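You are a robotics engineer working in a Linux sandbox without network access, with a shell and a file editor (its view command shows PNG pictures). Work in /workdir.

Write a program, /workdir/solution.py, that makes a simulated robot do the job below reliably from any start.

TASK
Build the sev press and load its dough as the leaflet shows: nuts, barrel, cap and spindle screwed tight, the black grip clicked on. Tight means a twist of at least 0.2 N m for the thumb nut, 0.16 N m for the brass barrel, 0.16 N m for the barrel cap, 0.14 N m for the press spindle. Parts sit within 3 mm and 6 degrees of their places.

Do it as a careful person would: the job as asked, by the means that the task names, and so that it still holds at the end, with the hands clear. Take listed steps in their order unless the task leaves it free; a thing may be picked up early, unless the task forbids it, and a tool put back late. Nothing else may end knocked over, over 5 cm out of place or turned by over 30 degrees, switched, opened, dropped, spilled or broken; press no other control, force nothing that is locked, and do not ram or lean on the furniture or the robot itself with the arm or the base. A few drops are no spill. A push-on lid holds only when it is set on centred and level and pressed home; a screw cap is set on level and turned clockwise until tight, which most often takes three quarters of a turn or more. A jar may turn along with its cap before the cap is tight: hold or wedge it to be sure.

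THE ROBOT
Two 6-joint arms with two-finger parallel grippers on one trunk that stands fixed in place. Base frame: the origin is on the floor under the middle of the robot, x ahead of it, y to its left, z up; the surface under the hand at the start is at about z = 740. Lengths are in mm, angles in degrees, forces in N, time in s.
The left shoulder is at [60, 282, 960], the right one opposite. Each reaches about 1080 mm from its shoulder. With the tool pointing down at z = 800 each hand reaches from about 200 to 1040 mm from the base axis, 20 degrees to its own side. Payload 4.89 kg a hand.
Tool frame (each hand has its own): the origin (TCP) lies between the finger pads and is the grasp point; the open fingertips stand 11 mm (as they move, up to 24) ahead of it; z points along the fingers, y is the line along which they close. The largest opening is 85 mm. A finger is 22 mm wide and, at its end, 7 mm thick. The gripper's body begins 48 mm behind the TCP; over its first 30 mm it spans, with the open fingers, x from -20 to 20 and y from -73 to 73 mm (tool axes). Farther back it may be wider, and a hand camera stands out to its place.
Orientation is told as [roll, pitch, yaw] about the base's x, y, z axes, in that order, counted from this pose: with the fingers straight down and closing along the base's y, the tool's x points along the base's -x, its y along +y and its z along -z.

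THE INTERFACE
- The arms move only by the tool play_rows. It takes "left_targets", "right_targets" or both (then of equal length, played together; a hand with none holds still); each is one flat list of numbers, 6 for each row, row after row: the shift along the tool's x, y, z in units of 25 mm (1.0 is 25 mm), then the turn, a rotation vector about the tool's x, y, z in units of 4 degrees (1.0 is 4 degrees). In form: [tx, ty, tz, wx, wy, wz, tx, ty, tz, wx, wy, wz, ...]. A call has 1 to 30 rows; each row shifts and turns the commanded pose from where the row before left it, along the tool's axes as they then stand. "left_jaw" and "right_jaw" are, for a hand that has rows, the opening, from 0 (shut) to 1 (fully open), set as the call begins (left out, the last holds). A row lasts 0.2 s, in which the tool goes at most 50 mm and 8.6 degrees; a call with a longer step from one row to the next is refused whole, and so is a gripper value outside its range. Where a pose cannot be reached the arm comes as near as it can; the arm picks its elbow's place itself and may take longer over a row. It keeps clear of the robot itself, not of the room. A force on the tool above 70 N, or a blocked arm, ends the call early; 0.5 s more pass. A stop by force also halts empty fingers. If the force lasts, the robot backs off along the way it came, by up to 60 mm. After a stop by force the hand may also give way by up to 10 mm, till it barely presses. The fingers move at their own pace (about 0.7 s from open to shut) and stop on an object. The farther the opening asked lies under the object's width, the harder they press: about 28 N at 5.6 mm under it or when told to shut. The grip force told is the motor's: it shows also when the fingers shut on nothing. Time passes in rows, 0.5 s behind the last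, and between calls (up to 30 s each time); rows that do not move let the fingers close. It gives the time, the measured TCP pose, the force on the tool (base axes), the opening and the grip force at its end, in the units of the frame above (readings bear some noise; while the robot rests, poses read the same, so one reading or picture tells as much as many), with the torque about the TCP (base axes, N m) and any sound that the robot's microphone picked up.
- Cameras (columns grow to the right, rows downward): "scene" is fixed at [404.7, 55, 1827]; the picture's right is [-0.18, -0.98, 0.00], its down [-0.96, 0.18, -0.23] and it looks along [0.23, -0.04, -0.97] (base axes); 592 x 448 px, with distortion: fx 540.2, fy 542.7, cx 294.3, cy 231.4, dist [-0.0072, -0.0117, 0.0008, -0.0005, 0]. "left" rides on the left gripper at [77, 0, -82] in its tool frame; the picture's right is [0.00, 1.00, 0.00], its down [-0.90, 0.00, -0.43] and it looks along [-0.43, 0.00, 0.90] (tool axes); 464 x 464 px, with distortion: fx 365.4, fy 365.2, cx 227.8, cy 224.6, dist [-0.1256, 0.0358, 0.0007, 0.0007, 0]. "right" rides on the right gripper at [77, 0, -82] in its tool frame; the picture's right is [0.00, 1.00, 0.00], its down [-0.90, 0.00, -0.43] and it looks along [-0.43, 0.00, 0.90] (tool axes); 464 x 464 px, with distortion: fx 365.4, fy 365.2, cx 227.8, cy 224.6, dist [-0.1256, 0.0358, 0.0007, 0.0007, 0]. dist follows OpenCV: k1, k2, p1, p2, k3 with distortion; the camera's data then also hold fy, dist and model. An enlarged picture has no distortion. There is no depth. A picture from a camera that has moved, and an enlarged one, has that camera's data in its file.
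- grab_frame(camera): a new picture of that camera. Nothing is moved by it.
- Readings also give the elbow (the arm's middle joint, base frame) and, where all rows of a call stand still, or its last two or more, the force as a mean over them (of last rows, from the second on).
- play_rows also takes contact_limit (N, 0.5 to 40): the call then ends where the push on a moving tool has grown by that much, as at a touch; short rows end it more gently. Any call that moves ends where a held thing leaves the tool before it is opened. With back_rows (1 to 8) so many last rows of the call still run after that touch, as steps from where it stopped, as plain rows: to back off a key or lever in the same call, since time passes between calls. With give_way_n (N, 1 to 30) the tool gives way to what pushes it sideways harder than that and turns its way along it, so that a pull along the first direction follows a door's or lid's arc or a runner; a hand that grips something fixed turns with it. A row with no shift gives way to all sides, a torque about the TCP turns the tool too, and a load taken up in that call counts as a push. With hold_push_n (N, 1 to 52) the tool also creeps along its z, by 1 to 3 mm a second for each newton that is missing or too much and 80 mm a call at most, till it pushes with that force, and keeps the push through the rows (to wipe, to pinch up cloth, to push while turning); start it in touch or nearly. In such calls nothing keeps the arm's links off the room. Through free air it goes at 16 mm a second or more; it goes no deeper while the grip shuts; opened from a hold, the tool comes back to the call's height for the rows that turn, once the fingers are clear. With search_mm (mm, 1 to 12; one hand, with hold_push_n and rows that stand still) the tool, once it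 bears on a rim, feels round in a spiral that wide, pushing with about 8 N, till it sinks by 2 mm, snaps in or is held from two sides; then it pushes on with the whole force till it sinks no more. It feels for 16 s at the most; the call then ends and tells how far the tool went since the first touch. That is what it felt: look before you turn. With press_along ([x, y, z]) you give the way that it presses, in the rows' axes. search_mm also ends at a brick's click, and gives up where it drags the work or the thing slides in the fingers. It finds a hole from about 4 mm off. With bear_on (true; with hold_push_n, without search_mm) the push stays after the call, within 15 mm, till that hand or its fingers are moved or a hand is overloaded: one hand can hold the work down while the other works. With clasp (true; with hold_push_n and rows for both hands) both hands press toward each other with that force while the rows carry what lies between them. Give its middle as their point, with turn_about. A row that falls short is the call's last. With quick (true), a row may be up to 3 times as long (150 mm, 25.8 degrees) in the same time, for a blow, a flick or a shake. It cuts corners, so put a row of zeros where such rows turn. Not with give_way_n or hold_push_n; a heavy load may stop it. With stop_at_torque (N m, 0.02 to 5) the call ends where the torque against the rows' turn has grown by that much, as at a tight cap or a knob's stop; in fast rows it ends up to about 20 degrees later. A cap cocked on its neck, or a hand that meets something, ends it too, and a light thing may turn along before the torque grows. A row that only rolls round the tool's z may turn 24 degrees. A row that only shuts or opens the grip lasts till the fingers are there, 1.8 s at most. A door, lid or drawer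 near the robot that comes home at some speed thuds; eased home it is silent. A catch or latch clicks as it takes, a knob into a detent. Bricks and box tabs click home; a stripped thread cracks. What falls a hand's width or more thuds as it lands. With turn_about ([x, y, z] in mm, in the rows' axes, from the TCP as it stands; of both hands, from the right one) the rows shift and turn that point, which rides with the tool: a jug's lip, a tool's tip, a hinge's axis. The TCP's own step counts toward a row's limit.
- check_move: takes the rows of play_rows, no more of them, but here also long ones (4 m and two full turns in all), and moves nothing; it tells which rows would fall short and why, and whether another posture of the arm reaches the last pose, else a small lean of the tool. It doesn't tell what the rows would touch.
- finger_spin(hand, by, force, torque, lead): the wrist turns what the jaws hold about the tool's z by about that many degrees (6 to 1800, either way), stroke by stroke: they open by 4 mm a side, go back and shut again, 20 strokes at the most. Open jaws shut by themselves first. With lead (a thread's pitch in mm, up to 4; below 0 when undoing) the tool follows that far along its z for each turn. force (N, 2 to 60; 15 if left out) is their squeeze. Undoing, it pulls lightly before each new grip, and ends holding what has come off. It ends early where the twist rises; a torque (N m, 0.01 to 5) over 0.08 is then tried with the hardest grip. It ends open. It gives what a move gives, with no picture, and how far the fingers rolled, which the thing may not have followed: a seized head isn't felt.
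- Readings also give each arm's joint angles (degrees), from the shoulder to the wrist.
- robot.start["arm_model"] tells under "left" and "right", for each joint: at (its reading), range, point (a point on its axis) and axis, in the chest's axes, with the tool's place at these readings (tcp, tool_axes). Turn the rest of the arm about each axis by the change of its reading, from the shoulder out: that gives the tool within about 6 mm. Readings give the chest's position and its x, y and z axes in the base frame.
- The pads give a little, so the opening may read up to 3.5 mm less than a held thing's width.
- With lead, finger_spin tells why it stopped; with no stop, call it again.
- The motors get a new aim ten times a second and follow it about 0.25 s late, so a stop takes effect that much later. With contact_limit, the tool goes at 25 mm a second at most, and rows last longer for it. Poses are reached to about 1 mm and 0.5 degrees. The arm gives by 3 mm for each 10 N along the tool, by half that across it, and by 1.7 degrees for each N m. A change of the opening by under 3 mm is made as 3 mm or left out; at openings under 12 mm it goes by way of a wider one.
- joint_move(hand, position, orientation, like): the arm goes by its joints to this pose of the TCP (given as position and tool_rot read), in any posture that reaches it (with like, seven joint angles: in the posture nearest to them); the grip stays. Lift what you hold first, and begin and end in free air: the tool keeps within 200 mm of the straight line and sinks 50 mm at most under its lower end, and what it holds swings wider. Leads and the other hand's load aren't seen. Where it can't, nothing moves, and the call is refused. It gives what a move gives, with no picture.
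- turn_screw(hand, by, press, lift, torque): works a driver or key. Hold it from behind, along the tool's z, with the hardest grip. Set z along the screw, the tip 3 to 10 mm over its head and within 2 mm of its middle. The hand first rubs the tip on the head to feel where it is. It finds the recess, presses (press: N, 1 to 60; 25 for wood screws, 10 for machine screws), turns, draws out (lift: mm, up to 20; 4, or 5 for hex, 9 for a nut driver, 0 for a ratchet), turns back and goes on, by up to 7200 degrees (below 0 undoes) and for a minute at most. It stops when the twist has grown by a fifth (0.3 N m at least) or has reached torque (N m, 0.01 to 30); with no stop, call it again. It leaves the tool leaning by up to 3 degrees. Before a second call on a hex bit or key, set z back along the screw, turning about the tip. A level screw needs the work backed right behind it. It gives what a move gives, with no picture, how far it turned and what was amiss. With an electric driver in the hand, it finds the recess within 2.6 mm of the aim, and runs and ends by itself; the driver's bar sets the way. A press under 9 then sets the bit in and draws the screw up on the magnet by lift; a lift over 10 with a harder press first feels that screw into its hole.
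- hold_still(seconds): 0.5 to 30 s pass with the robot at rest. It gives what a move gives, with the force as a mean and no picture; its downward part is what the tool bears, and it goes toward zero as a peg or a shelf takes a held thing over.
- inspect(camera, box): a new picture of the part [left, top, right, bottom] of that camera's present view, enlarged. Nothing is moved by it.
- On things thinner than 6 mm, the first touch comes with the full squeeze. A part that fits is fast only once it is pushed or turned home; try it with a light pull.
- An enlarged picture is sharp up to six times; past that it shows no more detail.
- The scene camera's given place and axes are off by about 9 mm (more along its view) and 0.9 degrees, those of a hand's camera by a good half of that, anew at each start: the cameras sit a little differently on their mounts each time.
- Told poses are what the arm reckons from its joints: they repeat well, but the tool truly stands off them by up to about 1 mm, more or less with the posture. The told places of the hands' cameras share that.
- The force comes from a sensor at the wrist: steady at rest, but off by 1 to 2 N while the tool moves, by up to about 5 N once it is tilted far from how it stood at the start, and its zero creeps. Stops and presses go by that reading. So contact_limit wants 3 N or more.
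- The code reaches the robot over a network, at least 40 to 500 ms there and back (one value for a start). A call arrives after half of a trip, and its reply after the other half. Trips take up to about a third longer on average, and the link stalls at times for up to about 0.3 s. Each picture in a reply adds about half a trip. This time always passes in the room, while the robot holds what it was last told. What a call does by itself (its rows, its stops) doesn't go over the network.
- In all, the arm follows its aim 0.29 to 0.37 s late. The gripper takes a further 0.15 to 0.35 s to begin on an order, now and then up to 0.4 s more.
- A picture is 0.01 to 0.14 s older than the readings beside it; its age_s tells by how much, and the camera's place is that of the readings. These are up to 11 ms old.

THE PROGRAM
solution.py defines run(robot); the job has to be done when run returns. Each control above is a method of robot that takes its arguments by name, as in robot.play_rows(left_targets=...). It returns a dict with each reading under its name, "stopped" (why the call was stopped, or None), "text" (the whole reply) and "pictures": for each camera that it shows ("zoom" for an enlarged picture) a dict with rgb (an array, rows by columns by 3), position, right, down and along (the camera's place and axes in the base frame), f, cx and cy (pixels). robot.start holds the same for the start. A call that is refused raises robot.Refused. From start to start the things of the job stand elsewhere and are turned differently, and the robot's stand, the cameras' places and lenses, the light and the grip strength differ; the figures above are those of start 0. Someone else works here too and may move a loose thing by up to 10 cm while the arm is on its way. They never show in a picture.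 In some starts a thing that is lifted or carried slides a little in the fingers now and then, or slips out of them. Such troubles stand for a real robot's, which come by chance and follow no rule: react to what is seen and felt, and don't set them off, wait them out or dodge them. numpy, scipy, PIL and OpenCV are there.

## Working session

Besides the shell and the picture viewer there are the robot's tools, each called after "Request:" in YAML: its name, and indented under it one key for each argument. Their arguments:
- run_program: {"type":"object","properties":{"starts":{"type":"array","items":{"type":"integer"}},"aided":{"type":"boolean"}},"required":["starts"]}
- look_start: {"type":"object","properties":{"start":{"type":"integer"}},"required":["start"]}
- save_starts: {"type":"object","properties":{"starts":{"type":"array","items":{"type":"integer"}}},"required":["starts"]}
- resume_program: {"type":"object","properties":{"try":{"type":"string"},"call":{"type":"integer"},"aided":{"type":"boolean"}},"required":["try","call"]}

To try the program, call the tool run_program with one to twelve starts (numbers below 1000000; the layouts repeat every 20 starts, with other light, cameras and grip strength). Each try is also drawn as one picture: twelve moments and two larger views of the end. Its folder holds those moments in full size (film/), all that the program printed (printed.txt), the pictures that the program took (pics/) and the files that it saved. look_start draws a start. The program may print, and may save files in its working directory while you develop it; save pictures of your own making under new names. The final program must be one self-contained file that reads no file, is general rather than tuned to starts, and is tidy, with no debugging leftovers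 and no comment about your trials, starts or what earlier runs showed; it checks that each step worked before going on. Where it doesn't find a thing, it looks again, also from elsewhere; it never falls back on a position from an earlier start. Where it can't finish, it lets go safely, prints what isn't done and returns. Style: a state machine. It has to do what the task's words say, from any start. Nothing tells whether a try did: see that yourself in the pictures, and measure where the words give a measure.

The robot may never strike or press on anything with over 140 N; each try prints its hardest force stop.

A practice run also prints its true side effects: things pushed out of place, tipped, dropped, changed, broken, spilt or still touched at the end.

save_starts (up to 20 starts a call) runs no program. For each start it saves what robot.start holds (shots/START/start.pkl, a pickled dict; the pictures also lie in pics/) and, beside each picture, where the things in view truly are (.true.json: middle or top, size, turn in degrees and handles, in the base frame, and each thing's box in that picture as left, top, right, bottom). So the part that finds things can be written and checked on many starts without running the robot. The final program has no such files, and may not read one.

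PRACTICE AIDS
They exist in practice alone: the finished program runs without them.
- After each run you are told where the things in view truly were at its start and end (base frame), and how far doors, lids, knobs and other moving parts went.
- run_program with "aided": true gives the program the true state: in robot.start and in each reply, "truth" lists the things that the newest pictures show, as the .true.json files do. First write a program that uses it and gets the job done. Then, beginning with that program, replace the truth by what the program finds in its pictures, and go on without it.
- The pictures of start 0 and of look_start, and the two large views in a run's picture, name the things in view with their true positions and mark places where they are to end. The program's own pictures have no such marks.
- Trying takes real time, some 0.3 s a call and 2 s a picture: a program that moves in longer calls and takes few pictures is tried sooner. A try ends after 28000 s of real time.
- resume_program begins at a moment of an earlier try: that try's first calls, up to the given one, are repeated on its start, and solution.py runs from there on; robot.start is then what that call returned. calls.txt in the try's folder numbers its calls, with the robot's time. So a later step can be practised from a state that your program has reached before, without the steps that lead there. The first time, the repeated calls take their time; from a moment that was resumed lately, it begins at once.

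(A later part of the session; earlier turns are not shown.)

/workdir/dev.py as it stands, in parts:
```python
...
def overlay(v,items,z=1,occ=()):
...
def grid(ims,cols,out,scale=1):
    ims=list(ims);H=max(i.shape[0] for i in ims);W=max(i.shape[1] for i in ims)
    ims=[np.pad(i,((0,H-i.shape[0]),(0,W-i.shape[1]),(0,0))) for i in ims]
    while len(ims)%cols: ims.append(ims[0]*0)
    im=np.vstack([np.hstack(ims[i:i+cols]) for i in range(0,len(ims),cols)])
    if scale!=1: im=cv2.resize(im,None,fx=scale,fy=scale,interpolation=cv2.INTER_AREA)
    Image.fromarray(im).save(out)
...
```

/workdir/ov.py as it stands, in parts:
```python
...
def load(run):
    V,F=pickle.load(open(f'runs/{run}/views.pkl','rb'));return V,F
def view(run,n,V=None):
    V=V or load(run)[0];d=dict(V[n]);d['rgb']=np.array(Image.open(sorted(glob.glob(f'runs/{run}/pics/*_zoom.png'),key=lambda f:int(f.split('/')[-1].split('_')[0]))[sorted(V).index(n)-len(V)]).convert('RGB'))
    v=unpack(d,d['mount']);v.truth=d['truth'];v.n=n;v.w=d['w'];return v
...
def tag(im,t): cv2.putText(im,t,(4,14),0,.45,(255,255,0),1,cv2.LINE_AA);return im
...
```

View /workdir/v/dough.png

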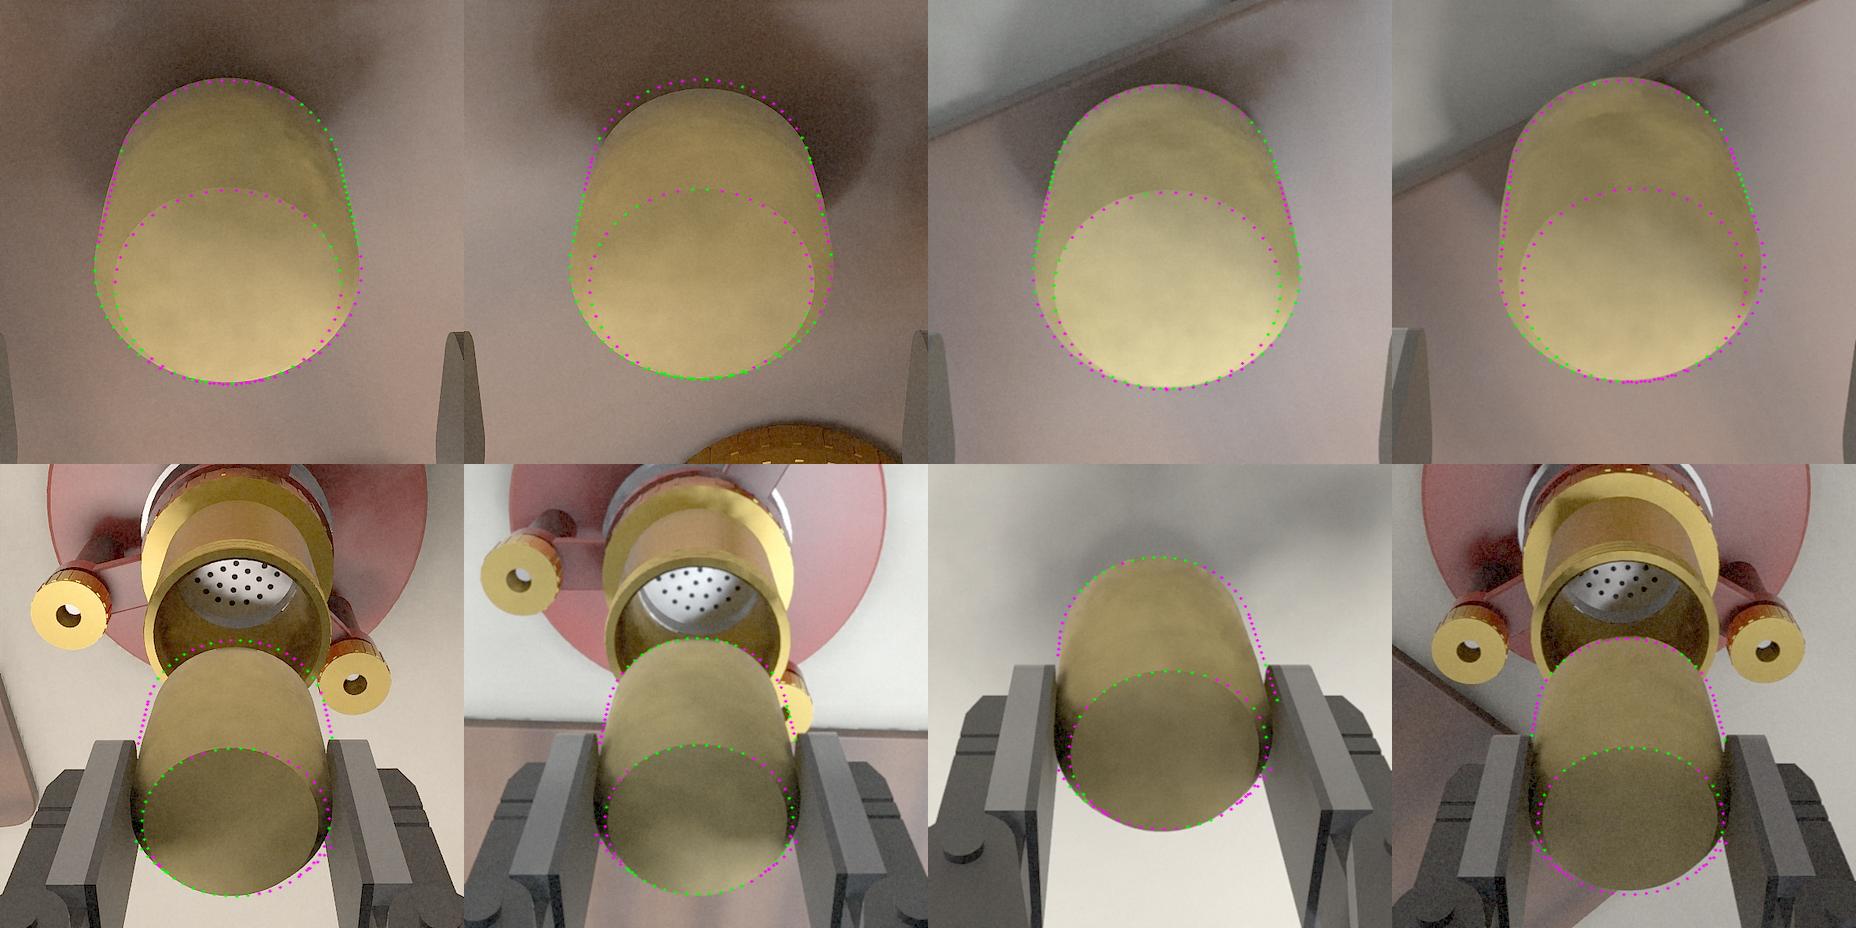

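```bash
cd /workdir && cat > t22.py <<'EOF'
exec(open('ov.py').read())
import sys
ims=[]
for run in sys.argv[1:]:
    V,F=load(run);last=None
    for n in sorted(V):
        for t in V[n]['truth'] or []:
            if 'dough' in t['name']:
                k={a:b for a,b in t.items() if a not in('box','centre','name','yaw')}
                if k!=last: print(run,n,k);last=k
    for f in F:
        if f[3]=='dough roll' and f[0]=='locate':
            for n in f[2]: ims.append(tag(overlay(view(run,n,V),[]),f'{run} {n}'))
grid(ims,4,'v/a.png',.8)
EOF
python t22.py 014_start0 014_start6 014_start15
```

```text
014_start0 2 {'size': [39.0, 39.0, 38.0], 'tilt': 0, 'foot_top_z': [749.0, 787.0]}
014_start0 513 {'size': [39.0, 39.0, 38.0], 'tilt': 3, 'foot_top_z': [903.0, 942.0]}
014_start0 525 {'size': [39.0, 39.0, 38.0], 'tilt': 0, 'foot_top_z': [805.0, 843.0]}
014_start6 2 {'size': [39.0, 39.0, 38.0], 'tilt': 0, 'foot_top_z': [749.0, 787.0]}
014_start6 391 {'size': [39.0, 39.0, 38.0], 'tilt': 0, 'foot_top_z': [766.0, 804.0]}
014_start6 397 {'size': [39.0, 39.0, 38.0], 'tilt': 0, 'foot_top_z': [740.0, 778.0]}
014_start6 410 {'size': [39.0, 39.0, 38.0], 'tilt': 1, 'foot_top_z': [902.0, 941.0]}
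014_start6 421 {'size': [39.0, 39.0, 38.0], 'tilt': 0, 'foot_top_z': [805.0, 843.0]}
014_start15 2 {'size': [39.0, 39.0, 38.0], 'tilt': 0, 'foot_top_z': [749.0, 787.0]}
014_start15 462 {'size': [39.0, 39.0, 38.0], 'tilt': 0, 'foot_top_z': [903.0, 941.0]}
014_start15 473 {'size': [39.0, 39.0, 38.0], 'tilt': 0, 'foot_top_z': [805.0, 843.0]}
```

```bash
cd /workdir && ls && wc -l src/*.py && cat build.sh && cat src/a_head.py src/b_shapes.py
```

```text
both.sh
build.sh
cams.pkl
data.py
dev.py
exp
geo.pkl
geo1.py
geo2.py
geo3.py
geo4.py
last.sh
lg.sh
lib0.py
mock.py
mock0.py
mont.py
mounts0.pkl
ov.py
pics
runs
shots
solution.py
src
start0
survey.py
survey.txt
t1.py
t10.py
t11.py
t12.py
t13.py
t14.py
t15.py
t16.py
t2.py
t20.py
t21.py
t22.py
t3.py
t4.py
t5.py
t6.py
t7.py
t8.py
t9.py
v
vis0.py
   94 src/a_head.py
  255 src/b_shapes.py
  184 src/c_vision.py
  214 src/d_arm.py
  266 src/e_survey.py
  123 src/f_world.py
   57 src/g_calib.py
  216 src/h_plan.py
  454 src/i_job.py
 1863 total
#!/bin/bash
# build.sh [dev [statefile]] : dev adds the logging wrapper
cd /workdir; cat src/[a-i]_*.py > solution.py
if [ -n "$1" ]; then cat exp/debug.py >> solution.py; sed -i 's/print(f"{self.step.shape.name}: fitted")/pass/' solution.py; fi
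if [ -n "$2" ]; then sed -i "s|^RESUME=None|RESUME='$2'|; s|def run(self):|def run(self, state=None):|; s|^        state = self.survey|        state = state or self.survey|" solution.py; fi
python -c "import runpy;runpy.run_path('solution.py')"
"""Builds a sev press with two arms: finds each part by its outline, fits it, and checks it."""
import collections
import contextlib
import copy
import functools
import itertools
import math

import cv2
import numpy as np
from numpy.lib.stride_tricks import sliding_window_view
from scipy.spatial.transform import Rotation

EX, EY, EZ = np.eye(3)
TOOL_DOWN = np.diag([-1.0, 1.0, -1.0])


# ---------------------------------------------------------------- geometry

def unit(v):
    return np.asarray(v, float) / max(np.linalg.norm(v), 1e-12)


def turn(axis, degrees):
    return cv2.Rodrigues(unit(axis) * math.radians(degrees))[0]


def rotvec(R):
    return Rotation.from_matrix(R).as_rotvec(degrees=True)


def angle_between(a, b):
    return math.degrees(math.acos(np.clip(unit(a) @ unit(b), -1, 1)))


def swing(a, b):
    """The shortest rotation that takes direction a to direction b."""
    axis = np.cross(a, b)
    if np.linalg.norm(axis) < 1e-9:
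        axis = np.cross(a, EX if abs(a[0]) < 0.9 else EY)
    return turn(axis, angle_between(a, b))


def heading(degrees):
    return np.array([math.cos(math.radians(degrees)), math.sin(math.radians(degrees)), 0.0])


def bearing(v):
    return math.degrees(math.atan2(v[1], v[0]))


def wrap(degrees, period=360.0):
    return (degrees + period / 2) % period - period / 2


def tool_rotation(yaw, pitch=0.0):
    return turn(EZ, yaw) @ turn(EY, pitch) @ TOOL_DOWN


class Pose:
    def __init__(self, p=(0, 0, 0), R=None):
        self.p = np.array(p, float)
        self.R = np.eye(3) if R is None else np.array(R, float)

    def __matmul__(self, other):
        return Pose(self.p + self.R @ other.p, self.R @ other.R)

    def inverse(self):
        return Pose(-self.R.T @ self.p, self.R.T)

    def apply(self, points):
        return np.asarray(points, float) @ self.R.T + self.p

    def local(self, points):
        return (np.asarray(points, float) - self.p) @ self.R

    def moved(self, shift):
        return Pose(self.p + shift, self.R)

    def nudged(self, step):
        """This pose after a shift (mm) and a turn (radians) along its own axes."""
        return self @ Pose(step[:3], cv2.Rodrigues(np.array(step[3:], float))[0])

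    def same(self, other):
        return np.allclose(self.p, other.p) and np.allclose(self.R, other.R)

    @property
    def axis(self):
        return self.R[:, 2]

    @property
    def tilt(self):
        return angle_between(self.axis, EZ)


# ---------------------------------------------------------------- solids and parts

SOFT, ROUND = "soft", "round"  # mark corners of a profile that show no edge, or one only against the background


class Lathe:
    """A solid of revolution about a line parallel to z. The profile lists (radius, height)."""
    CELL = 0.25

    def __init__(self, profile, at=(0, 0, 0), lobes=0, lobe_depth=0.0):
        self.profile = np.array([corner[:2] for corner in profile], float)
        self.creases = [corner for corner in profile if corner[0] > 0 and len(corner) == 2]
        self.shoulders = [k for k, corner in enumerate(profile) if ROUND in corner]
        self.at = np.array(at, float)
        self.lobes, self.lobe_depth = lobes, lobe_depth
        self.radius = self.profile[:, 0].max()
        self.low, self.high = self.profile[:, 1].min(), self.profile[:, 1].max()
        z, r = np.mgrid[self.low - 2:self.high + 2:self.CELL, 0:self.radius + 2:self.CELL] + self.CELL / 2
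        cells, nearest, inside = np.stack([r, z], -1), np.inf, False
        for a, b in zip(self.profile, np.roll(self.profile, -1, axis=0)):
            if a[0] > 0 or b[0] > 0:
                t = np.clip((cells - a) @ (b - a) / ((b - a) @ (b - a)), 0, 1)
                nearest = np.minimum(nearest, np.linalg.norm(cells - a - t[..., None] * (b - a), axis=-1))
                inside ^= ((a[1] > z) != (b[1] > z)) & (r < a[0] + (z - a[1]) * (b - a)[0] / ((b - a)[1] + 1e-9))
        self.field = np.where(inside, -nearest, nearest)  # the signed distance over height and radius

    def shifted(self, offset):
        solid = copy.copy(self)
        solid.at = self.at + offset
        return solid

    def distance(self, points):
        d = points - self.at
        r, z = np.hypot(d[..., 0], d[..., 1]), d[..., 2] - self.low + 2
        near_r = np.minimum(r, self.radius + 1.5)
        near_z = np.clip(z, 0.5, self.high - self.low + 3.5)
        near = self.field[(near_z / self.CELL).astype(int), (near_r / self.CELL).astype(int)]
        beyond = np.hypot(r - near_r, z - near_z)
        return np.where(beyond > 0, np.maximum(np.hypot(near, beyond), beyond + 1.5), near)

    def hides(self, points, eye):
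        ray = eye - points
        ray /= np.linalg.norm(ray, axis=1)[:, None]
        half = (self.high - self.low) / 2
        reach = math.hypot(self.radius, half)
        towards = self.at + [0, 0, self.low + half] - points
        nearest = (towards * ray).sum(1)
        crossing = (towards ** 2).sum(1) - nearest ** 2 < reach ** 2
        steps = np.maximum(nearest[crossing] - reach, 0)[:, None] + np.arange(0, 2 * reach, 1.2)
        d = points[crossing, None] + ray[crossing, None] * steps[..., None] - self.at
        r = np.minimum(np.hypot(d[..., 0], d[..., 1]), self.radius + 1.5) / self.CELL
        z = np.clip(d[..., 2] - self.low + 2, 0.5, 2 * half + 3.5) / self.CELL
        hidden = np.zeros(len(points), bool)
        hidden[crossing] = (self.field[z.astype(int), r.astype(int)] < -0.3 - self.lobe_depth).any(1)
        return hidden

    def circle(self, r, z, step):
        count = max(10, int(2 * math.pi * r / step))
        a = np.arange(count) * 2 * math.pi / count
        out, along = np.c_[np.cos(a), np.sin(a), 0 * a], np.c_[-np.sin(a), np.cos(a), 0 * a]
        depth = self.lobe_depth if r == self.radius else 0.0
        radius = r - depth * np.cos(self.lobes * a)
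        tangent = along + out * (depth * self.lobes * np.sin(self.lobes * a) / r)[:, None]
        return self.at + out * radius[:, None] + z * EZ, tangent

    def outline(self, eye, step):
        """Points and tangents of the creases and of the silhouette seen from the eye."""
        curves = [self.circle(r, z, step) for r, z in self.creases]
        e = eye - self.at
        for k in self.shoulders:
            (r, z), (points, tangents) = self.profile[k], self.circle(*self.profile[k], step)
            ahead = (points - self.at)[:, :2] @ e[:2] / r - r
            below, above = (ahead * dz - (e[2] - z) * dr > 0 for dr, dz in np.diff(self.profile[k - 1:k + 2], axis=0))
            curves.append((points[below != above], tangents[below != above]))
        across, side = max(math.hypot(e[0], e[1]), 1e-6), bearing(e)
        for (r0, z0), (r1, z1) in zip(self.profile, self.profile[1:]):
            if z1 - z0 < 2.5 or r0 <= 0:
                continue
            cosine = (r0 + (r1 - r0) / (z1 - z0) * (e[2] - z0)) / across
            if abs(cosine) < 1:
                for sign in (-1, 1):
                    out = heading(side + sign * math.degrees(math.acos(cosine)))
                    curves.append(segment(self.at + out * r0 + z0 * EZ, self.at + out * r1 + z1 * EZ, step))
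        return curves

    def surface(self, step):
        rings = []
        for a, b in zip(self.profile, self.profile[1:]):
            for t in np.arange(0, 1, step / max(np.linalg.norm(b - a), 1e-6)):
                rings.append(self.circle(*np.maximum(a + t * (b - a), [0.1, -1e3]), step)[0])
        return np.vstack(rings)


class Block:
    """A box between two corners, turned about z. Only edges along the listed axes show."""

    def __init__(self, low, high, yaw=0.0, edges=(0, 1, 2)):
        self.low, self.high = np.minimum(low, high).astype(float), np.maximum(low, high).astype(float)
        self.R, self.edges = turn(EZ, yaw), edges

    def shifted(self, offset):
        solid = copy.copy(self)
        solid.low, solid.high = self.low + offset @ self.R, self.high + offset @ self.R
        return solid

    def distance(self, points):
        local = points @ self.R
        gap = np.maximum(self.low - local, local - self.high)
        return np.linalg.norm(np.maximum(gap, 0), axis=-1) + np.minimum(gap.max(-1), 0)

    def hides(self, points, eye):
        start, ray = points @ self.R, (eye - points) @ self.R + 1e-9
        a, b = (self.low + 0.2 - start) / ray, (self.high - 0.2 - start) / ray
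        return np.maximum(np.minimum(a, b).max(1), 0) < np.minimum(np.maximum(a, b).min(1), 1)

    def lines(self, axes, step):
        curves = []
        for axis in axes:
            for corner in np.ndindex(2, 2, 2):
                if corner[axis] == 0:
                    start = np.where(corner, self.high, self.low)
                    end = np.where(np.arange(3) == axis, self.high, start)
                    curves.append(segment(self.R @ start, self.R @ end, step))
        return curves

    def outline(self, eye, step):
        return self.lines(self.edges, step)

    def surface(self, step):
        ticks = [np.linspace(a, b, int((b - a) / step) + 2) for a, b in zip(self.low, self.high)]
        grid = np.stack(np.meshgrid(*ticks), -1).reshape(-1, 3)
        return grid[((grid == self.low) | (grid == self.high)).any(1)] @ self.R.T


def segment(start, end, step):
    count = max(2, int(np.linalg.norm(end - start) / step))
    t = (np.arange(count) + 0.5) / count
    return start + np.outer(t, end - start), np.tile(unit(end - start), (count, 1))


class Shape:
    """A thing's solids. Its origin is the middle of its foot, and z is its axis."""

    def __init__(self, name, colour, solids, step=2.0, period=0):
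        self.name, self.colour, self.solids, self.step = name, colour, solids, step
        self.period = period  # degrees after which it looks the same again; 0 for round things
        self.clouds = [solid.surface(2.5 * step) for solid in solids]
        self.cloud = np.vstack(self.clouds)
        self.height = self.cloud[:, 2].max()
        self.middle = np.array([0, 0, self.height / 2])
        self.core = self.middle if period or len(solids) == 1 and isinstance(solids[0], Lathe) else self.cloud.mean(0)
        self.reach = np.linalg.norm(self.cloud - self.core, axis=1).max()
        self.radius = np.linalg.norm(self.cloud[:, :2], axis=1).max()
        self.can_lie = self.height > self.radius

    def distance(self, points):
        return np.min([solid.distance(points) for solid in self.solids], axis=0)

    def hides(self, points, eye):
        return np.any([solid.hides(points, eye) for solid in self.solids], axis=0)

    def outline(self, eye, coarseness=1.0):
        curves = [curve for solid in self.solids for curve in solid.outline(eye, self.step * coarseness)]
        points, tangents = (np.vstack(part) for part in zip(*curves))
        shown = ~self.hides(points, eye)
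        return points[shown], tangents[shown]


STUD_ANGLES = (90, 210, 330)
STUDS = [60 * heading(angle) for angle in STUD_ANGLES]

BASE = Shape("press base", "red", [
    Lathe([(0, 0), (79, 0, SOFT), (80, 1.5), (80, 9.8), (77.6, 12, SOFT), (34.5, 12, SOFT), (33.8, 15.7, SOFT),
           (30.6, 15.7), (29, 12, SOFT), (0, 12)]),
    *[Lathe([(0, 12), (4, 12, SOFT), (4, 67, SOFT), (3, 68), (0, 68)], at) for at in STUDS]], 4.0, 120)
DISH = Shape("catch dish", "pale", [
    Lathe([(0, 0), (27, 0), (37, 24), (35, 24), (25.5, 4), (0, 4)])], 3.0)
SLEEVE = Shape("leg sleeve", "black", [Lathe([(5.5, 0), (9, 0), (9, 42), (5.5, 42)])], 1.5)
CRADLE = Shape("cradle", "red", [
    Lathe([(20, 0), (34, 0), (34, 8), (28, 8, SOFT), (28, 14), (25.8, 14), (24.9, 8), (20, 8)]),
    *[Lathe([(5.9, 0, SOFT), (12.5, 0), (12.5, 8), (4.6, 8)], at) for at in STUDS],
    *[Block((33, -8, 0), (50, 8, 8), angle, edges=(0,)) for angle in STUD_ANGLES]], 3.0, 120)
NUT = Shape("thumb nut", "gold", [
    Lathe([(5, 0), (8, 0), (8, 4), (12.9, 4), (12.9, 15), (4.3, 15)])], 1.5)
DIE = Shape("steel die", "pale", [Lathe([(0, 0), (24.4, 0), (24.4, 12), (21.2, 12), (21.2, 3), (0, 3)])])
BARREL = Shape("brass barrel", "gold", [
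    Lathe([(28.5, 0), (32, 0), (32, 14.4), (24.7, 14.4), (24.7, 65.5), (22.4, 65.5), (21.2, 62, SOFT),
           (21.2, 11.5), (28.5, 11.5, SOFT)])], 3.0)
DOUGH = Shape("dough roll", "gold", [
    Lathe([(0, 0), (16.1, 0), (19.4, 4, SOFT), (19.4, 34, SOFT), (16.1, 38), (0, 38)])])
PISTON = Shape("white piston", "pale", [
    Lathe([(0, 0), (18.5, 0, SOFT), (20.5, 2), (20.5, 20), (18.5, 22), (0, 22)])])
CAP = Shape("barrel cap", "gold", [
    Lathe([(25.3, 0), (29, 0), (29, 12), (12.5, 12), (12.5, 20), (7, 20), (5.3, 14, SOFT), (5.3, 7, SOFT),
           (25.3, 7, SOFT)])], 2.5)
SPINDLE = Shape("press spindle", "pale", [
    Lathe([(0, -2.2), (3.2, -2.2), (4.7, 2, SOFT), (4.7, 45, SOFT), (12.8, 45), (12.8, 58), (5, 58, SOFT),
           (5, 66.3, SOFT), (3.7, 68), (0, 68)])], 1.5)
GRIP = Shape("black hand grip", "black", [
    Lathe([(5.5, 0), (15, 0), (15, 13, SOFT), (27, 14), (27, 23.5), (0, 26), (0, 12), (5.5, 12, SOFT)],
          lobes=12, lobe_depth=1.0)], 1.5, 30)
BOARD = Shape("board", "wood", [Block((-135, -135, 0), (135, 135, 9), edges=(0, 1))], 6.0, 90)
HOLDER = Shape("spindle holder", "wood", [Block((76, 76, 9), (104, 104, 29))])
RAILS = Shape("cradle rails", "wood", [Block((x - 4, 5, 9), (x + 4, 95, 17)) for x in (32, 68)])
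LEAFLET = Shape("leaflet", "pale", [
    Block((0, -220, 0), (2, 220, 320)), Block((2, -218, 30), (40, 218, 300), edges=())], 8.0)
WALL = Shape("wall", "pale", [Block((0, -1000, 0), (60, 1000, 250))], 40.0)
REVERSIBLE = (SLEEVE, DOUGH, PISTON)  # alike at both ends


class Item:
    """A thing at a pose. score is the share of its outline that was seen; support grows with its length too."""

    def __init__(self, shape, pose, score=1.0, support=0.0):
        self.shape, self.pose, self.score, self.support = shape, pose, score, support

    @property
    def middle(self):
        return self.pose.apply(self.shape.middle)

    @property
    def cloud(self):
        return self.pose.apply(self.shape.cloud)

    @property
    def lowest(self):
        return self.cloud[:, 2].min()

    def overlaps(self, other):
        return max(np.mean(a.distance(b.cloud) < 0.5) for a, b in ((self, other), (other, self))) > 0.15

    def gap(self, points):
        """The least that the distance to these points can be."""
        return np.linalg.norm(self.pose.apply(self.shape.core) - points, axis=-1) - self.shape.reach

    def distance(self, points):
        return self.shape.distance(self.pose.local(points))

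    def hides(self, points, eye):
        return self.shape.hides(self.pose.local(points), self.pose.local(eye))


def fingertip_lead(opening):
    """How far the fingertips stand ahead of the TCP."""
    return math.sqrt(57.15 ** 2 - (min(opening, 86) / 2 - 5) ** 2) - 32.7


def finger_blocks(opening):
    tip, half = fingertip_lead(opening), opening / 2
    return [Block((-wide, side * inner, tip - far), (wide, side * outer, tip - near))
            for side in (-1, 1) for wide, inner, outer, near, far in (
                (11, half, half + 7.5, 0, 14), (11, half, half + 14, 14, 38),
                (18, half + 2, half + 30, 38, 66))]
```

```bash
cd /workdir && cat src/i_job.py
```

```text
# ---------------------------------------------------------------- the job

MOST_VISITS = 8  # to any one state, for any one step
DOUGH_OPENING = 35.0  # holds the dough well under the force that dents it


class Job:
    """The state machine. Each state is a method that returns the next state."""

    def __init__(self, robot):
        self.robot, readings = robot, dict(robot.start)
        self.arms = [Arm(robot, name, readings) for name in ("left", "right")]
        self.arm, self.parked, self.calibrated = self.arms[0], set(), False
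        self.world, self.steps = World(), list(STEPS)
        self.begin_step()

    def begin_step(self):
        self.visits = collections.Counter()
        self.part, self.views, self.mistaken = None, [], []
        self.at = None  # where over the base the part has been offered to its seat
        self.fast = False  # screwed tight or clicked on

    @property
    def step(self):
        return self.steps[0]

    def run(self):
        state = self.survey
        while state:
            self.visits[state] += 1
            if self.visits[state] > MOST_VISITS:
                return self.give_up()
            try:
                state = state()
            except (Setback, self.robot.Refused) as trouble:
                print(f"{self.step.shape.name if self.steps else 'end'}: {trouble}")
                state = self.recover

    # Helpers

    def park(self, arm):
        if arm not in self.parked:
            self.world.travel(arm, Pose([450, 480 * arm.side, TABLE_HEIGHT + 330], TOOL_DOWN), FULL_OPENING)
            self.parked.add(arm)

    def work_with(self, arm):
        for other in self.arms:
            if other is not arm:
                self.park(other)
        self.parked.discard(arm)
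        self.arm = arm

    def seat_foot(self, height):
        return self.world.press.pose.apply(self.at + height * EZ)

    def withdraw(self, distance=APPROACH):
        """Draws the open hand back along its fingers."""
        if self.arm.move(backed_off(self.arm.pose, distance), shift=12):
            raise Setback("the hand is caught")

    def see_press(self, views, occluders):
        """Takes the press's pose anew from views of the hand at work."""
        press = self.world.press
        seen = best_fit(press.shape, views, [press.pose], shift_grid(6, 0, 0.7), 0.8, occluders=occluders,
                        leeway=(5, 5, 0.3, 0.05, 0.05, 3))
        if seen.score < 0.3:
            raise Setback("the press is not where it was")
        press.pose = Pose(seen.pose.p, turn(EZ, bearing(seen.pose.R[:, 0])))

    def see_seat(self, view, occluders):
        """Where over the base the seat's axis is; the cradle and all on it have a little play."""
        if self.step.seat is BASE:
            return self.step.at
        fitted = self.world.fitted
        seat = next(item for item in fitted if item.shape is self.step.seat)
        seen = fit(seat.shape, [view], seat.pose, (0.8, 0.5, 0.4, 0.3), leeway=(0.5, 0.5, 0.03, 0.02, 0.02, 0.5),
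                   occluders=[*occluders, *[item for item in fitted if item is not seat]])
        trusted = seen.score > 0.4 and np.linalg.norm(seen.pose.p - seat.pose.p) < 1.5
        return self.world.press.pose.local((seen if trusted else seat).pose.p) * [1, 1, 0]

    def see_load(self, view):
        """Takes the pose of the part in the fingers anew; it may have slid."""
        arm, shape, expected = self.arm, self.step.shape, self.arm.held.pose
        firm = fit(shape, [view], expected, leeway=(0.2, 0.2, 0.2, 0.4, 0.4, 30))
        grasped = arm.pose.apply([0, 0, fingertip_lead(arm.opening) - 5])
        guesses = [Pose(grasped + slid * arm.pose.axis, turn(arm.pose.R[:, 1], tipped)) @ expected.moved(-grasped)
                   @ Pose(R=turn(EZ, yaw)) for slid in range(-4, 13, 2) for tipped in (0, -5, 5, -11, 11, -20, 20)
                   for yaw in ((0, -10, 10) if shape is GRIP else (0,))]
        loose = best_fit(shape, [view], guesses, shift_grid(7, 0, 0.5), 0.6, 6, prior=expected,
                         leeway=(8, 2, 8, 2, 15, 30), axes=arm.pose.R)
        seen = loose if loose.score > firm.score + 0.08 and loose.support > firm.support else firm
        if seen.score < 0.3:
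            raise Setback("the part does not show in the fingers")
        arm.load = Item(shape, arm.pose.inverse() @ seen.pose)

    # Finding

    def survey(self):
        """Looks over the whole table and finds all that is still loose."""
        world = self.world
        if self.calibrated:
            for arm in self.arms:
                self.park(arm)
        views = survey_views(self.arms, self.visits[self.survey] - 1)
        self.parked = set()
        if not self.calibrated:
            self.calibrate_cameras(views)
        top = TopView(views)
        world.press = top.find_press(world.press.shape, world.press.pose)
        world.furniture = top.find_furniture()
        for item in world.fitted + world.furniture:
            top.explain(item)
        world.cloths = top.find_cloths()
        world.loose = top.find_parts([step.shape for step in self.steps], self.mistaken)
        self.part = self.at = None
        return self.locate

    def calibrate_cameras(self, views):
        world, top = self.world, TopView(views)
        world.press, world.furniture = top.find_press(BASE), top.find_furniture()
        self.parked = {self.arms[0]}  # the survey ends with it well aside
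        for arm in reversed(self.arms):
            self.work_with(arm)
            guess = Pose([*world.press.pose.p[:2], TABLE_HEIGHT], turn(EZ, bearing(world.press.pose.R[:, 0])))
            mount, base = calibrate(calibration_views(world, arm), guess)
            if base.score < 0.55:
                raise Setback("the base does not show well enough to set the camera by")
            arm.mount, world.press = mount, base
            for view in views:
                if view.hand == arm.name:
                    view.camera = view.told.nudged(mount)
        self.calibrated = True

    def locate(self):
        """Looks closely at the part from two sides, and chooses the hand and the grasp."""
        world, shape = self.world, self.step.shape
        candidates = [item for item in world.loose if item.shape is shape]
        if not candidates:
            self.mistaken = []
            raise Setback("it is not in sight")
        if self.part not in candidates:
            self.part = max(candidates, key=lambda item: item.score - stances(item)[0].tilt / 100)
        part = self.part
        arms = sorted(self.arms, key=lambda arm: arm.side * (world.press.pose.p[1] - part.middle[1]))
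        able = [arm for arm in arms if can_finish(world, arm, self.step) and reaches(arm, part.middle)]
        self.work_with((able + [arm for arm in arms if reaches(arm, part.middle)] + arms)[0])
        spins = ((60, -60), (150, 30), (-30, -150))[(self.visits[self.locate] - 1) % 3]
        self.views = []
        for pose in world.viewpoints(self.arm, part.middle, 105, spins[::1 if self.arm.spin > np.mean(spins) else -1]):
            world.travel(self.arm, pose, FULL_OPENING)
            self.views.append(self.arm.look(part.middle, shape.reach + 18))
        seen = recognise(part, self.views, world.around(part))
        if seen.score < 0.42:
            self.mistaken.append(part)
            raise Setback("it is not where it was seen")
        part.pose, part.score = seen.pose, seen.score
        return self.pick

    # Moving a part

    def choose_grasp(self):
        """A grasp to fit the part with, or else one to set it down upright, or lying, where there is room."""
        world, arm, part, step = self.world, self.arm, self.part, self.step
        grasp = plan_grasp(world, arm, part, 0, step.lean,
                           lambda load, band: plan_fitting(world, arm, step, load, band.width))
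        if grasp:
            return grasp, self.fit_part
        spots = world.free_spots(self.arms, part.shape.reach)
        for tilt in resting_tilts(part.shape):
            grasp = plan_grasp(world, arm, part, tilt, 58,
                               lambda load, band: plan_setting_down(world, arm, spots, load, band.width, tilt))
            if grasp:
                return grasp, self.set_down
        raise Setback("there is no way to take it")

    def pick(self):
        world, arm, part = self.world, self.arm, self.part
        grasp, next_state = self.choose_grasp()
        shape, near = part.shape, world.around(part)
        world.travel(arm, backed_off(grasp.pose @ grasp.hold.inverse(), APPROACH), grasp.opening)
        if abs(arm.opening - grasp.opening) > 2:
            arm.set_jaws(grasp.opening)
        view = arm.look(part.middle, shape.reach + 8)
        pose = fit(shape, self.views + [view], grasp.pose, (0.8, 0.5, 0.3, 0.3), occluders=near).pose
        if fit(shape, [view], pose, (0.7, 0.4, 0.3), leeway=(0.5,) * 6, occluders=near).score < 0.3:
            return self.locate
        tool = pose @ grasp.hold.inverse()
        arm.settle(backed_off(tool, APPROACH), 0.8)
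        left = arm.creep(tool)
        if left > 2.5:
            raise Setback("the fingers met something on the way down")
        arm.settle(backed_off(tool, left + 0.5 if left > 1 else 0))
        miss = arm.pose.local(tool.p) * [1, 0, 1]
        arm.set_jaws(DOUGH_OPENING if shape is DOUGH else 0)
        if not arm.holding or abs(arm.opening - grasp.band.width) > 4.5:
            raise Setback("the fingers did not close on it")
        world.loose.remove(part)
        arm.load, self.at = Item(shape, grasp.hold.moved(miss)), None
        if arm.move(arm.pose.moved(28 * EZ), shift=7) or not arm.holding:
            raise Setback("it did not come up with the hand")
        return next_state

    def set_down(self):
        """Puts the held part on the bare table, to take it anew."""
        world, arm, shape = self.world, self.arm, self.step.shape
        spots = world.free_spots(self.arms, shape.reach)
        plans = (plan_setting_down(world, arm, spots, arm.load, arm.opening, tilt)
                 for tilt in resting_tilts(shape) + [180])
        tool = next(filter(None, plans), None)
        if tool is None:
            raise Setback("there is no way to set it down")
        world.travel(arm, tool.moved(25 * EZ))
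        self.see_load(arm.look(arm.held.middle, shape.reach + 12))
        tool = tool.moved((TABLE_HEIGHT - Item(shape, tool @ arm.load.pose).lowest) * EZ)
        lift = least_lift(world, arm, tool, arm.opening, 12) or 0
        if arm.creep(tool.moved((lift or -1.5) * EZ), slack=5) > 12:
            raise Setback("something lies on the spot for it")
        self.part = arm.held
        arm.let_go(RELEASE_ROOM + 4)
        world.loose.append(self.part)
        self.withdraw()
        return self.locate

    def fit_part(self):
        """Brings the held part over its seat, looks at both, and lowers it till it sits."""
        world, arm, step = self.world, self.arm, self.step
        above = plan_fitting(world, arm, step, arm.load, arm.opening)
        if above is None:
            return self.set_down
        world.travel(arm, above)
        between = (arm.held.middle + world.press.pose.apply(step.at + step.entry * EZ)) / 2
        close = arm.look(between, min(step.shape.reach, 45) + 22)
        self.see_load(close)
        self.see_press([arm.look(world.press.middle, 110), close], [arm.held])
        self.at, held = self.see_seat(close, [arm.held]), arm.held
        R = swing(held.pose.axis, EZ) @ held.pose.R
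        if step.shape is CRADLE:
            R = turn(EZ, wrap(bearing(world.press.pose.R[:, 0]) - bearing(R[:, 0]), CRADLE.period)) @ R
        tool = Pose(self.seat_foot(step.rest), R) @ arm.load.pose.inverse()
        lift = least_lift(world, arm, tool, arm.opening, step.drop + 1)
        if lift is None:
            return self.set_down
        if step.shape is DISH:
            arm.settle(tool.moved((hover_height(world, step) - step.rest - 10) * EZ), 1.5)
        arm.settle(tool.moved((step.entry + 6 - step.rest) * EZ), 0.4)
        if not self.lower(tool.moved(lift * EZ), expect_touch=lift < 0.6):
            arm.move(tool.moved((step.entry + 15 - step.rest) * EZ), shift=8)
            return self.fit_part if self.visits[self.fit_part] % 3 else self.set_down
        if step.thread:
            return self.start_thread
        arm.let_go(RELEASE_ROOM)
        self.withdraw()
        return self.click if step.shape is GRIP else self.check

    def lower(self, goal, expect_touch):
        """Lowers the held part into its seat, feeling round if it catches. Tells whether it got there."""
        arm, step = self.arm, self.step
        beyond = 2.5 if expect_touch else 0.0
        for feeling in (False, True):
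            if feeling:
                arm.play([STILL] * 2, hold_push_n=5, search_mm=3, press_along=self.downward())
            past_entry = self.seat_foot(step.entry - 3)[2] - arm.held.pose.p[2]
            if goal.p[2] - arm.pose.p[2] + 6 < past_entry < -1:
                arm.creep(arm.pose.moved(past_entry * EZ))
            place = arm.pose if feeling else goal
            arm.creep(Pose([*place.p[:2], goal.p[2] - beyond], goal.R), slack=beyond + 2.2)
            if not arm.holding:
                raise Setback("it slipped out of the fingers")
            if arm.pose.p[2] - goal.p[2] < 2.2:
                return True
        return False

    def downward(self):
        return (-self.arm.load.pose.axis).round(4).tolist()

    # Fastening

    def start_thread(self):
        """Presses and turns the part till a light pull shows that its thread has taken."""
        arm, down = self.arm, self.downward()
        rows = [np.r_[0, 0, 0, 7.5 * np.array(down)]] * round(first_turn(arm.load) / 7.5)
        push = dict(hold_push_n=3.5, press_along=down, turn_about=arm.load.pose.p.round(2).tolist())
        for feeling in (False, True):
            if feeling:
                arm.play([-row for row in rows], turn_about=push["turn_about"])
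                arm.creep(arm.pose.moved(-6 * EZ), slack=6)
                arm.play([STILL] * 2, hold_push_n=5, search_mm=3, press_along=down)
            arm.play([STILL] + rows, **push)
            self.part = arm.held
            arm.move(arm.pose.moved(3.5 * EZ), shift=0.5, contact_limit=5)
            if not arm.holding:
                raise Setback("it slipped out of the fingers")
            if arm.held.pose.p[2] - self.part.pose.p[2] < 1.3:
                straight = arm.load.pose.tilt > 176 and not feeling
                arm.let_go(RELEASE_ROOM + 1)
                if straight:
                    return self.screw
                self.withdraw()
                return self.check
        arm.move(arm.pose.moved(20 * EZ), shift=7)
        return self.fit_part if self.visits[self.fit_part] % 3 else self.set_down

    def screw(self):
        """Turns the part, stroke by stroke, till it is tight."""
        arm, step, thread = self.arm, self.step, self.step.thread
        width = BANDS[step.shape][0].width
        height = np.clip(self.world.press.pose.local(self.part.pose.p)[2], step.home, step.rest)
        turned, snug, idle = 0.0, False, []
        while turned < 360 * (thread.length / thread.pitch + 2.5):
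            foot = self.seat_foot(max(height - thread.pitch * turned / 360, step.home))
            tool = arm.spun(coaxial_pose(step.shape, foot), SPIN_LIMIT - 3)
            if np.linalg.norm(arm.pose.p - tool.p) > 12:
                self.world.travel(arm, backed_off(tool, APPROACH), width + 12)
                if arm.creep(tool) > 2.5:
                    raise Setback("the fingers met something on the way down")
            elif arm.move(tool):
                raise Setback("the open hand was stopped")
            arm.settle(tool, 0.7)
            idle.append(arm.twist)
            arm.set_jaws(0)
            if abs(arm.opening - width) > 4.5:
                raise Setback("it is not between the fingers")
            spin = arm.spin
            if not snug:
                snug = bool(arm.play(rolls(2 * SPIN_LIMIT - 6), hold_push_n=3, stop_at_torque=0.18))
            if snug:
                snug = self.tighten(np.mean(idle))
            turned += max(spin - arm.spin, 90)
            arm.let_go(width + 10 - arm.opening)
            if self.fast:
                break
        self.withdraw()
        return self.check

    def tighten(self, zero):
        """Turns on by small steps to well over the twist asked. Tells whether the thread still feels snug."""
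        arm, tight, twists = self.arm, self.step.thread.tight, []
        while arm.spin > 10 - SPIN_LIMIT:
            arm.play(rolls(4 if twists and twists[-1] > 0.09 else 7))
            twists.append(arm.twist - zero)
            slipping = sum(twist > 0.6 * tight for twist in twists) > 14 and sorted(twists)[-2] > 1.15 * tight
            if twists[-1] > tight + 0.085 or slipping:
                self.fast = True
                return True
            if len(twists) > 7 and max(twists[-8:]) < 0.09:
                return False
        return True

    def click(self):
        """Presses the grip home with the shut fingertips."""
        arm, step = self.arm, self.step
        top = self.seat_foot(step.rest + GRIP.height)
        tool = arm.spun(Pose(top + fingertip_lead(0) * EZ, TOOL_DOWN), np.clip(arm.spin, -140, 140))
        arm.move(tool.moved(14 * EZ), shift=12)
        arm.set_jaws(0)
        if arm.opening > 3 or arm.creep(tool.moved(-4 * EZ), slack=8) > 12:
            raise Setback("the fingertips did not reach its top")
        arm.heard = ""
        for force in (20, 35, 50):
            arm.play([STILL] * 10, hold_push_n=force)
            if "click" in arm.heard:
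                self.fast = True
                break
        self.withdraw(20)
        return self.check if self.fast else self.try_grip

    def try_grip(self):
        """No click was heard: a light pull tells whether the grip is on all the same."""
        arm, width = self.arm, BANDS[GRIP][0].width
        tool = arm.spun(coaxial_pose(GRIP, self.seat_foot(self.step.home)), arm.spin)
        arm.set_jaws(width + 14)
        if arm.creep(tool) < 2.5:
            arm.set_jaws(0)
            before = arm.pose
            arm.move(before.moved(3 * EZ), shift=0.3, contact_limit=3)
            self.fast = arm.pose.p[2] - before.p[2] < 1.2
            arm.move(before, shift=1, contact_limit=4)
            arm.let_go(RELEASE_ROOM)
        self.withdraw()
        return self.check

    # Checking, and getting out of trouble

    def check(self):
        """Looks whether the part sits in its place."""
        world, arm, step = self.world, self.arm, self.step
        shape, spin = step.shape, np.clip(arm.spin, -150, 150)
        for turned in (0, 100, 200):
            middle = self.seat_foot(step.home + shape.height / 2)
            pose = world.viewpoints(arm, middle, shape.height / 2 + 70, [wrap(spin - np.sign(spin) * turned, 320)])[0]
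            if shape is DOUGH:  # it shows only from straight above the barrel
                pose = world.viewpoints(arm, middle - 60 * pose.R[:, 0], 105, [arm.posture(pose).spin])[0]
            world.travel(arm, pose, FULL_OPENING)
            view = arm.look(middle, shape.reach + 20)
            self.see_press([arm.look(world.press.middle, 110)], [Item(shape, Pose(self.seat_foot(step.home)))])
            home = Pose(self.seat_foot(step.home), world.press.pose.R)
            guesses = [home @ Pose(up * EZ, turn(EZ, yaw)) for up in np.arange(0, step.entry - step.home + 4, 2)
                       for yaw in (range(0, 30, 5) if shape is GRIP else [0])]
            seen = best_fit(shape, [view], guesses, shift_grid(2, 0, 0.5), 0.6, occluders=world.fitted, prior=home,
                            leeway=(0.3, 0.3, 30, 1, 1, 30))
            offset = seen.pose.p - home.p
            if seen.score < 0.35 or np.linalg.norm(offset[:2]) > 2.5 or seen.pose.tilt > 5:
                continue
            self.part = seen
            if step.thread and not self.fast:
                return self.screw
            if shape is GRIP and not self.fast:
                return self.click
            if abs(offset[2]) < 2.5:
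                return self.next_step
        self.fast = False
        self.part = Item(shape, home)
        world.loose.append(self.part)
        self.at = None
        return self.locate

    def next_step(self):
        self.world.add_to_press(self.step.shape, self.at + self.step.home * EZ)
        print(f"{self.step.shape.name}: fitted")
        self.steps.pop(0)
        self.begin_step()
        return self.locate if self.steps else self.finish

    def recover(self):
        """Frees the hand after a setback and picks the state to go on with."""
        arm = self.arm
        if arm.load and arm.holding:
            if arm.creep(arm.pose.moved(20 * EZ), limit=8) < 15:
                return self.set_down
        arm.let_go(12)
        if arm.pose.p[2] < TABLE_HEIGHT + self.world.press.shape.height + 60:
            arm.creep(backed_off(arm.pose, APPROACH), limit=10)
        if not self.steps:
            return self.finish
        return self.check if self.at is not None and self.visits[self.recover] % 2 else self.survey

    def finish(self):
        for arm in self.arms:
            self.park(arm)
        print("The press is built and loaded.")

    def give_up(self):
        """Puts down what is held, clears the hands and tells what is left."""
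        for action in (lambda: self.arm.load and self.arm.holding and self.set_down(),
                       *[functools.partial(self.park, arm) for arm in self.arms if not arm.load]):
            with contextlib.suppress(Setback, self.robot.Refused):
                action()
        print("Not done:", ", ".join(step.shape.name for step in self.steps) or "clearing the hands")


def run(robot):
    Job(robot).run()
```

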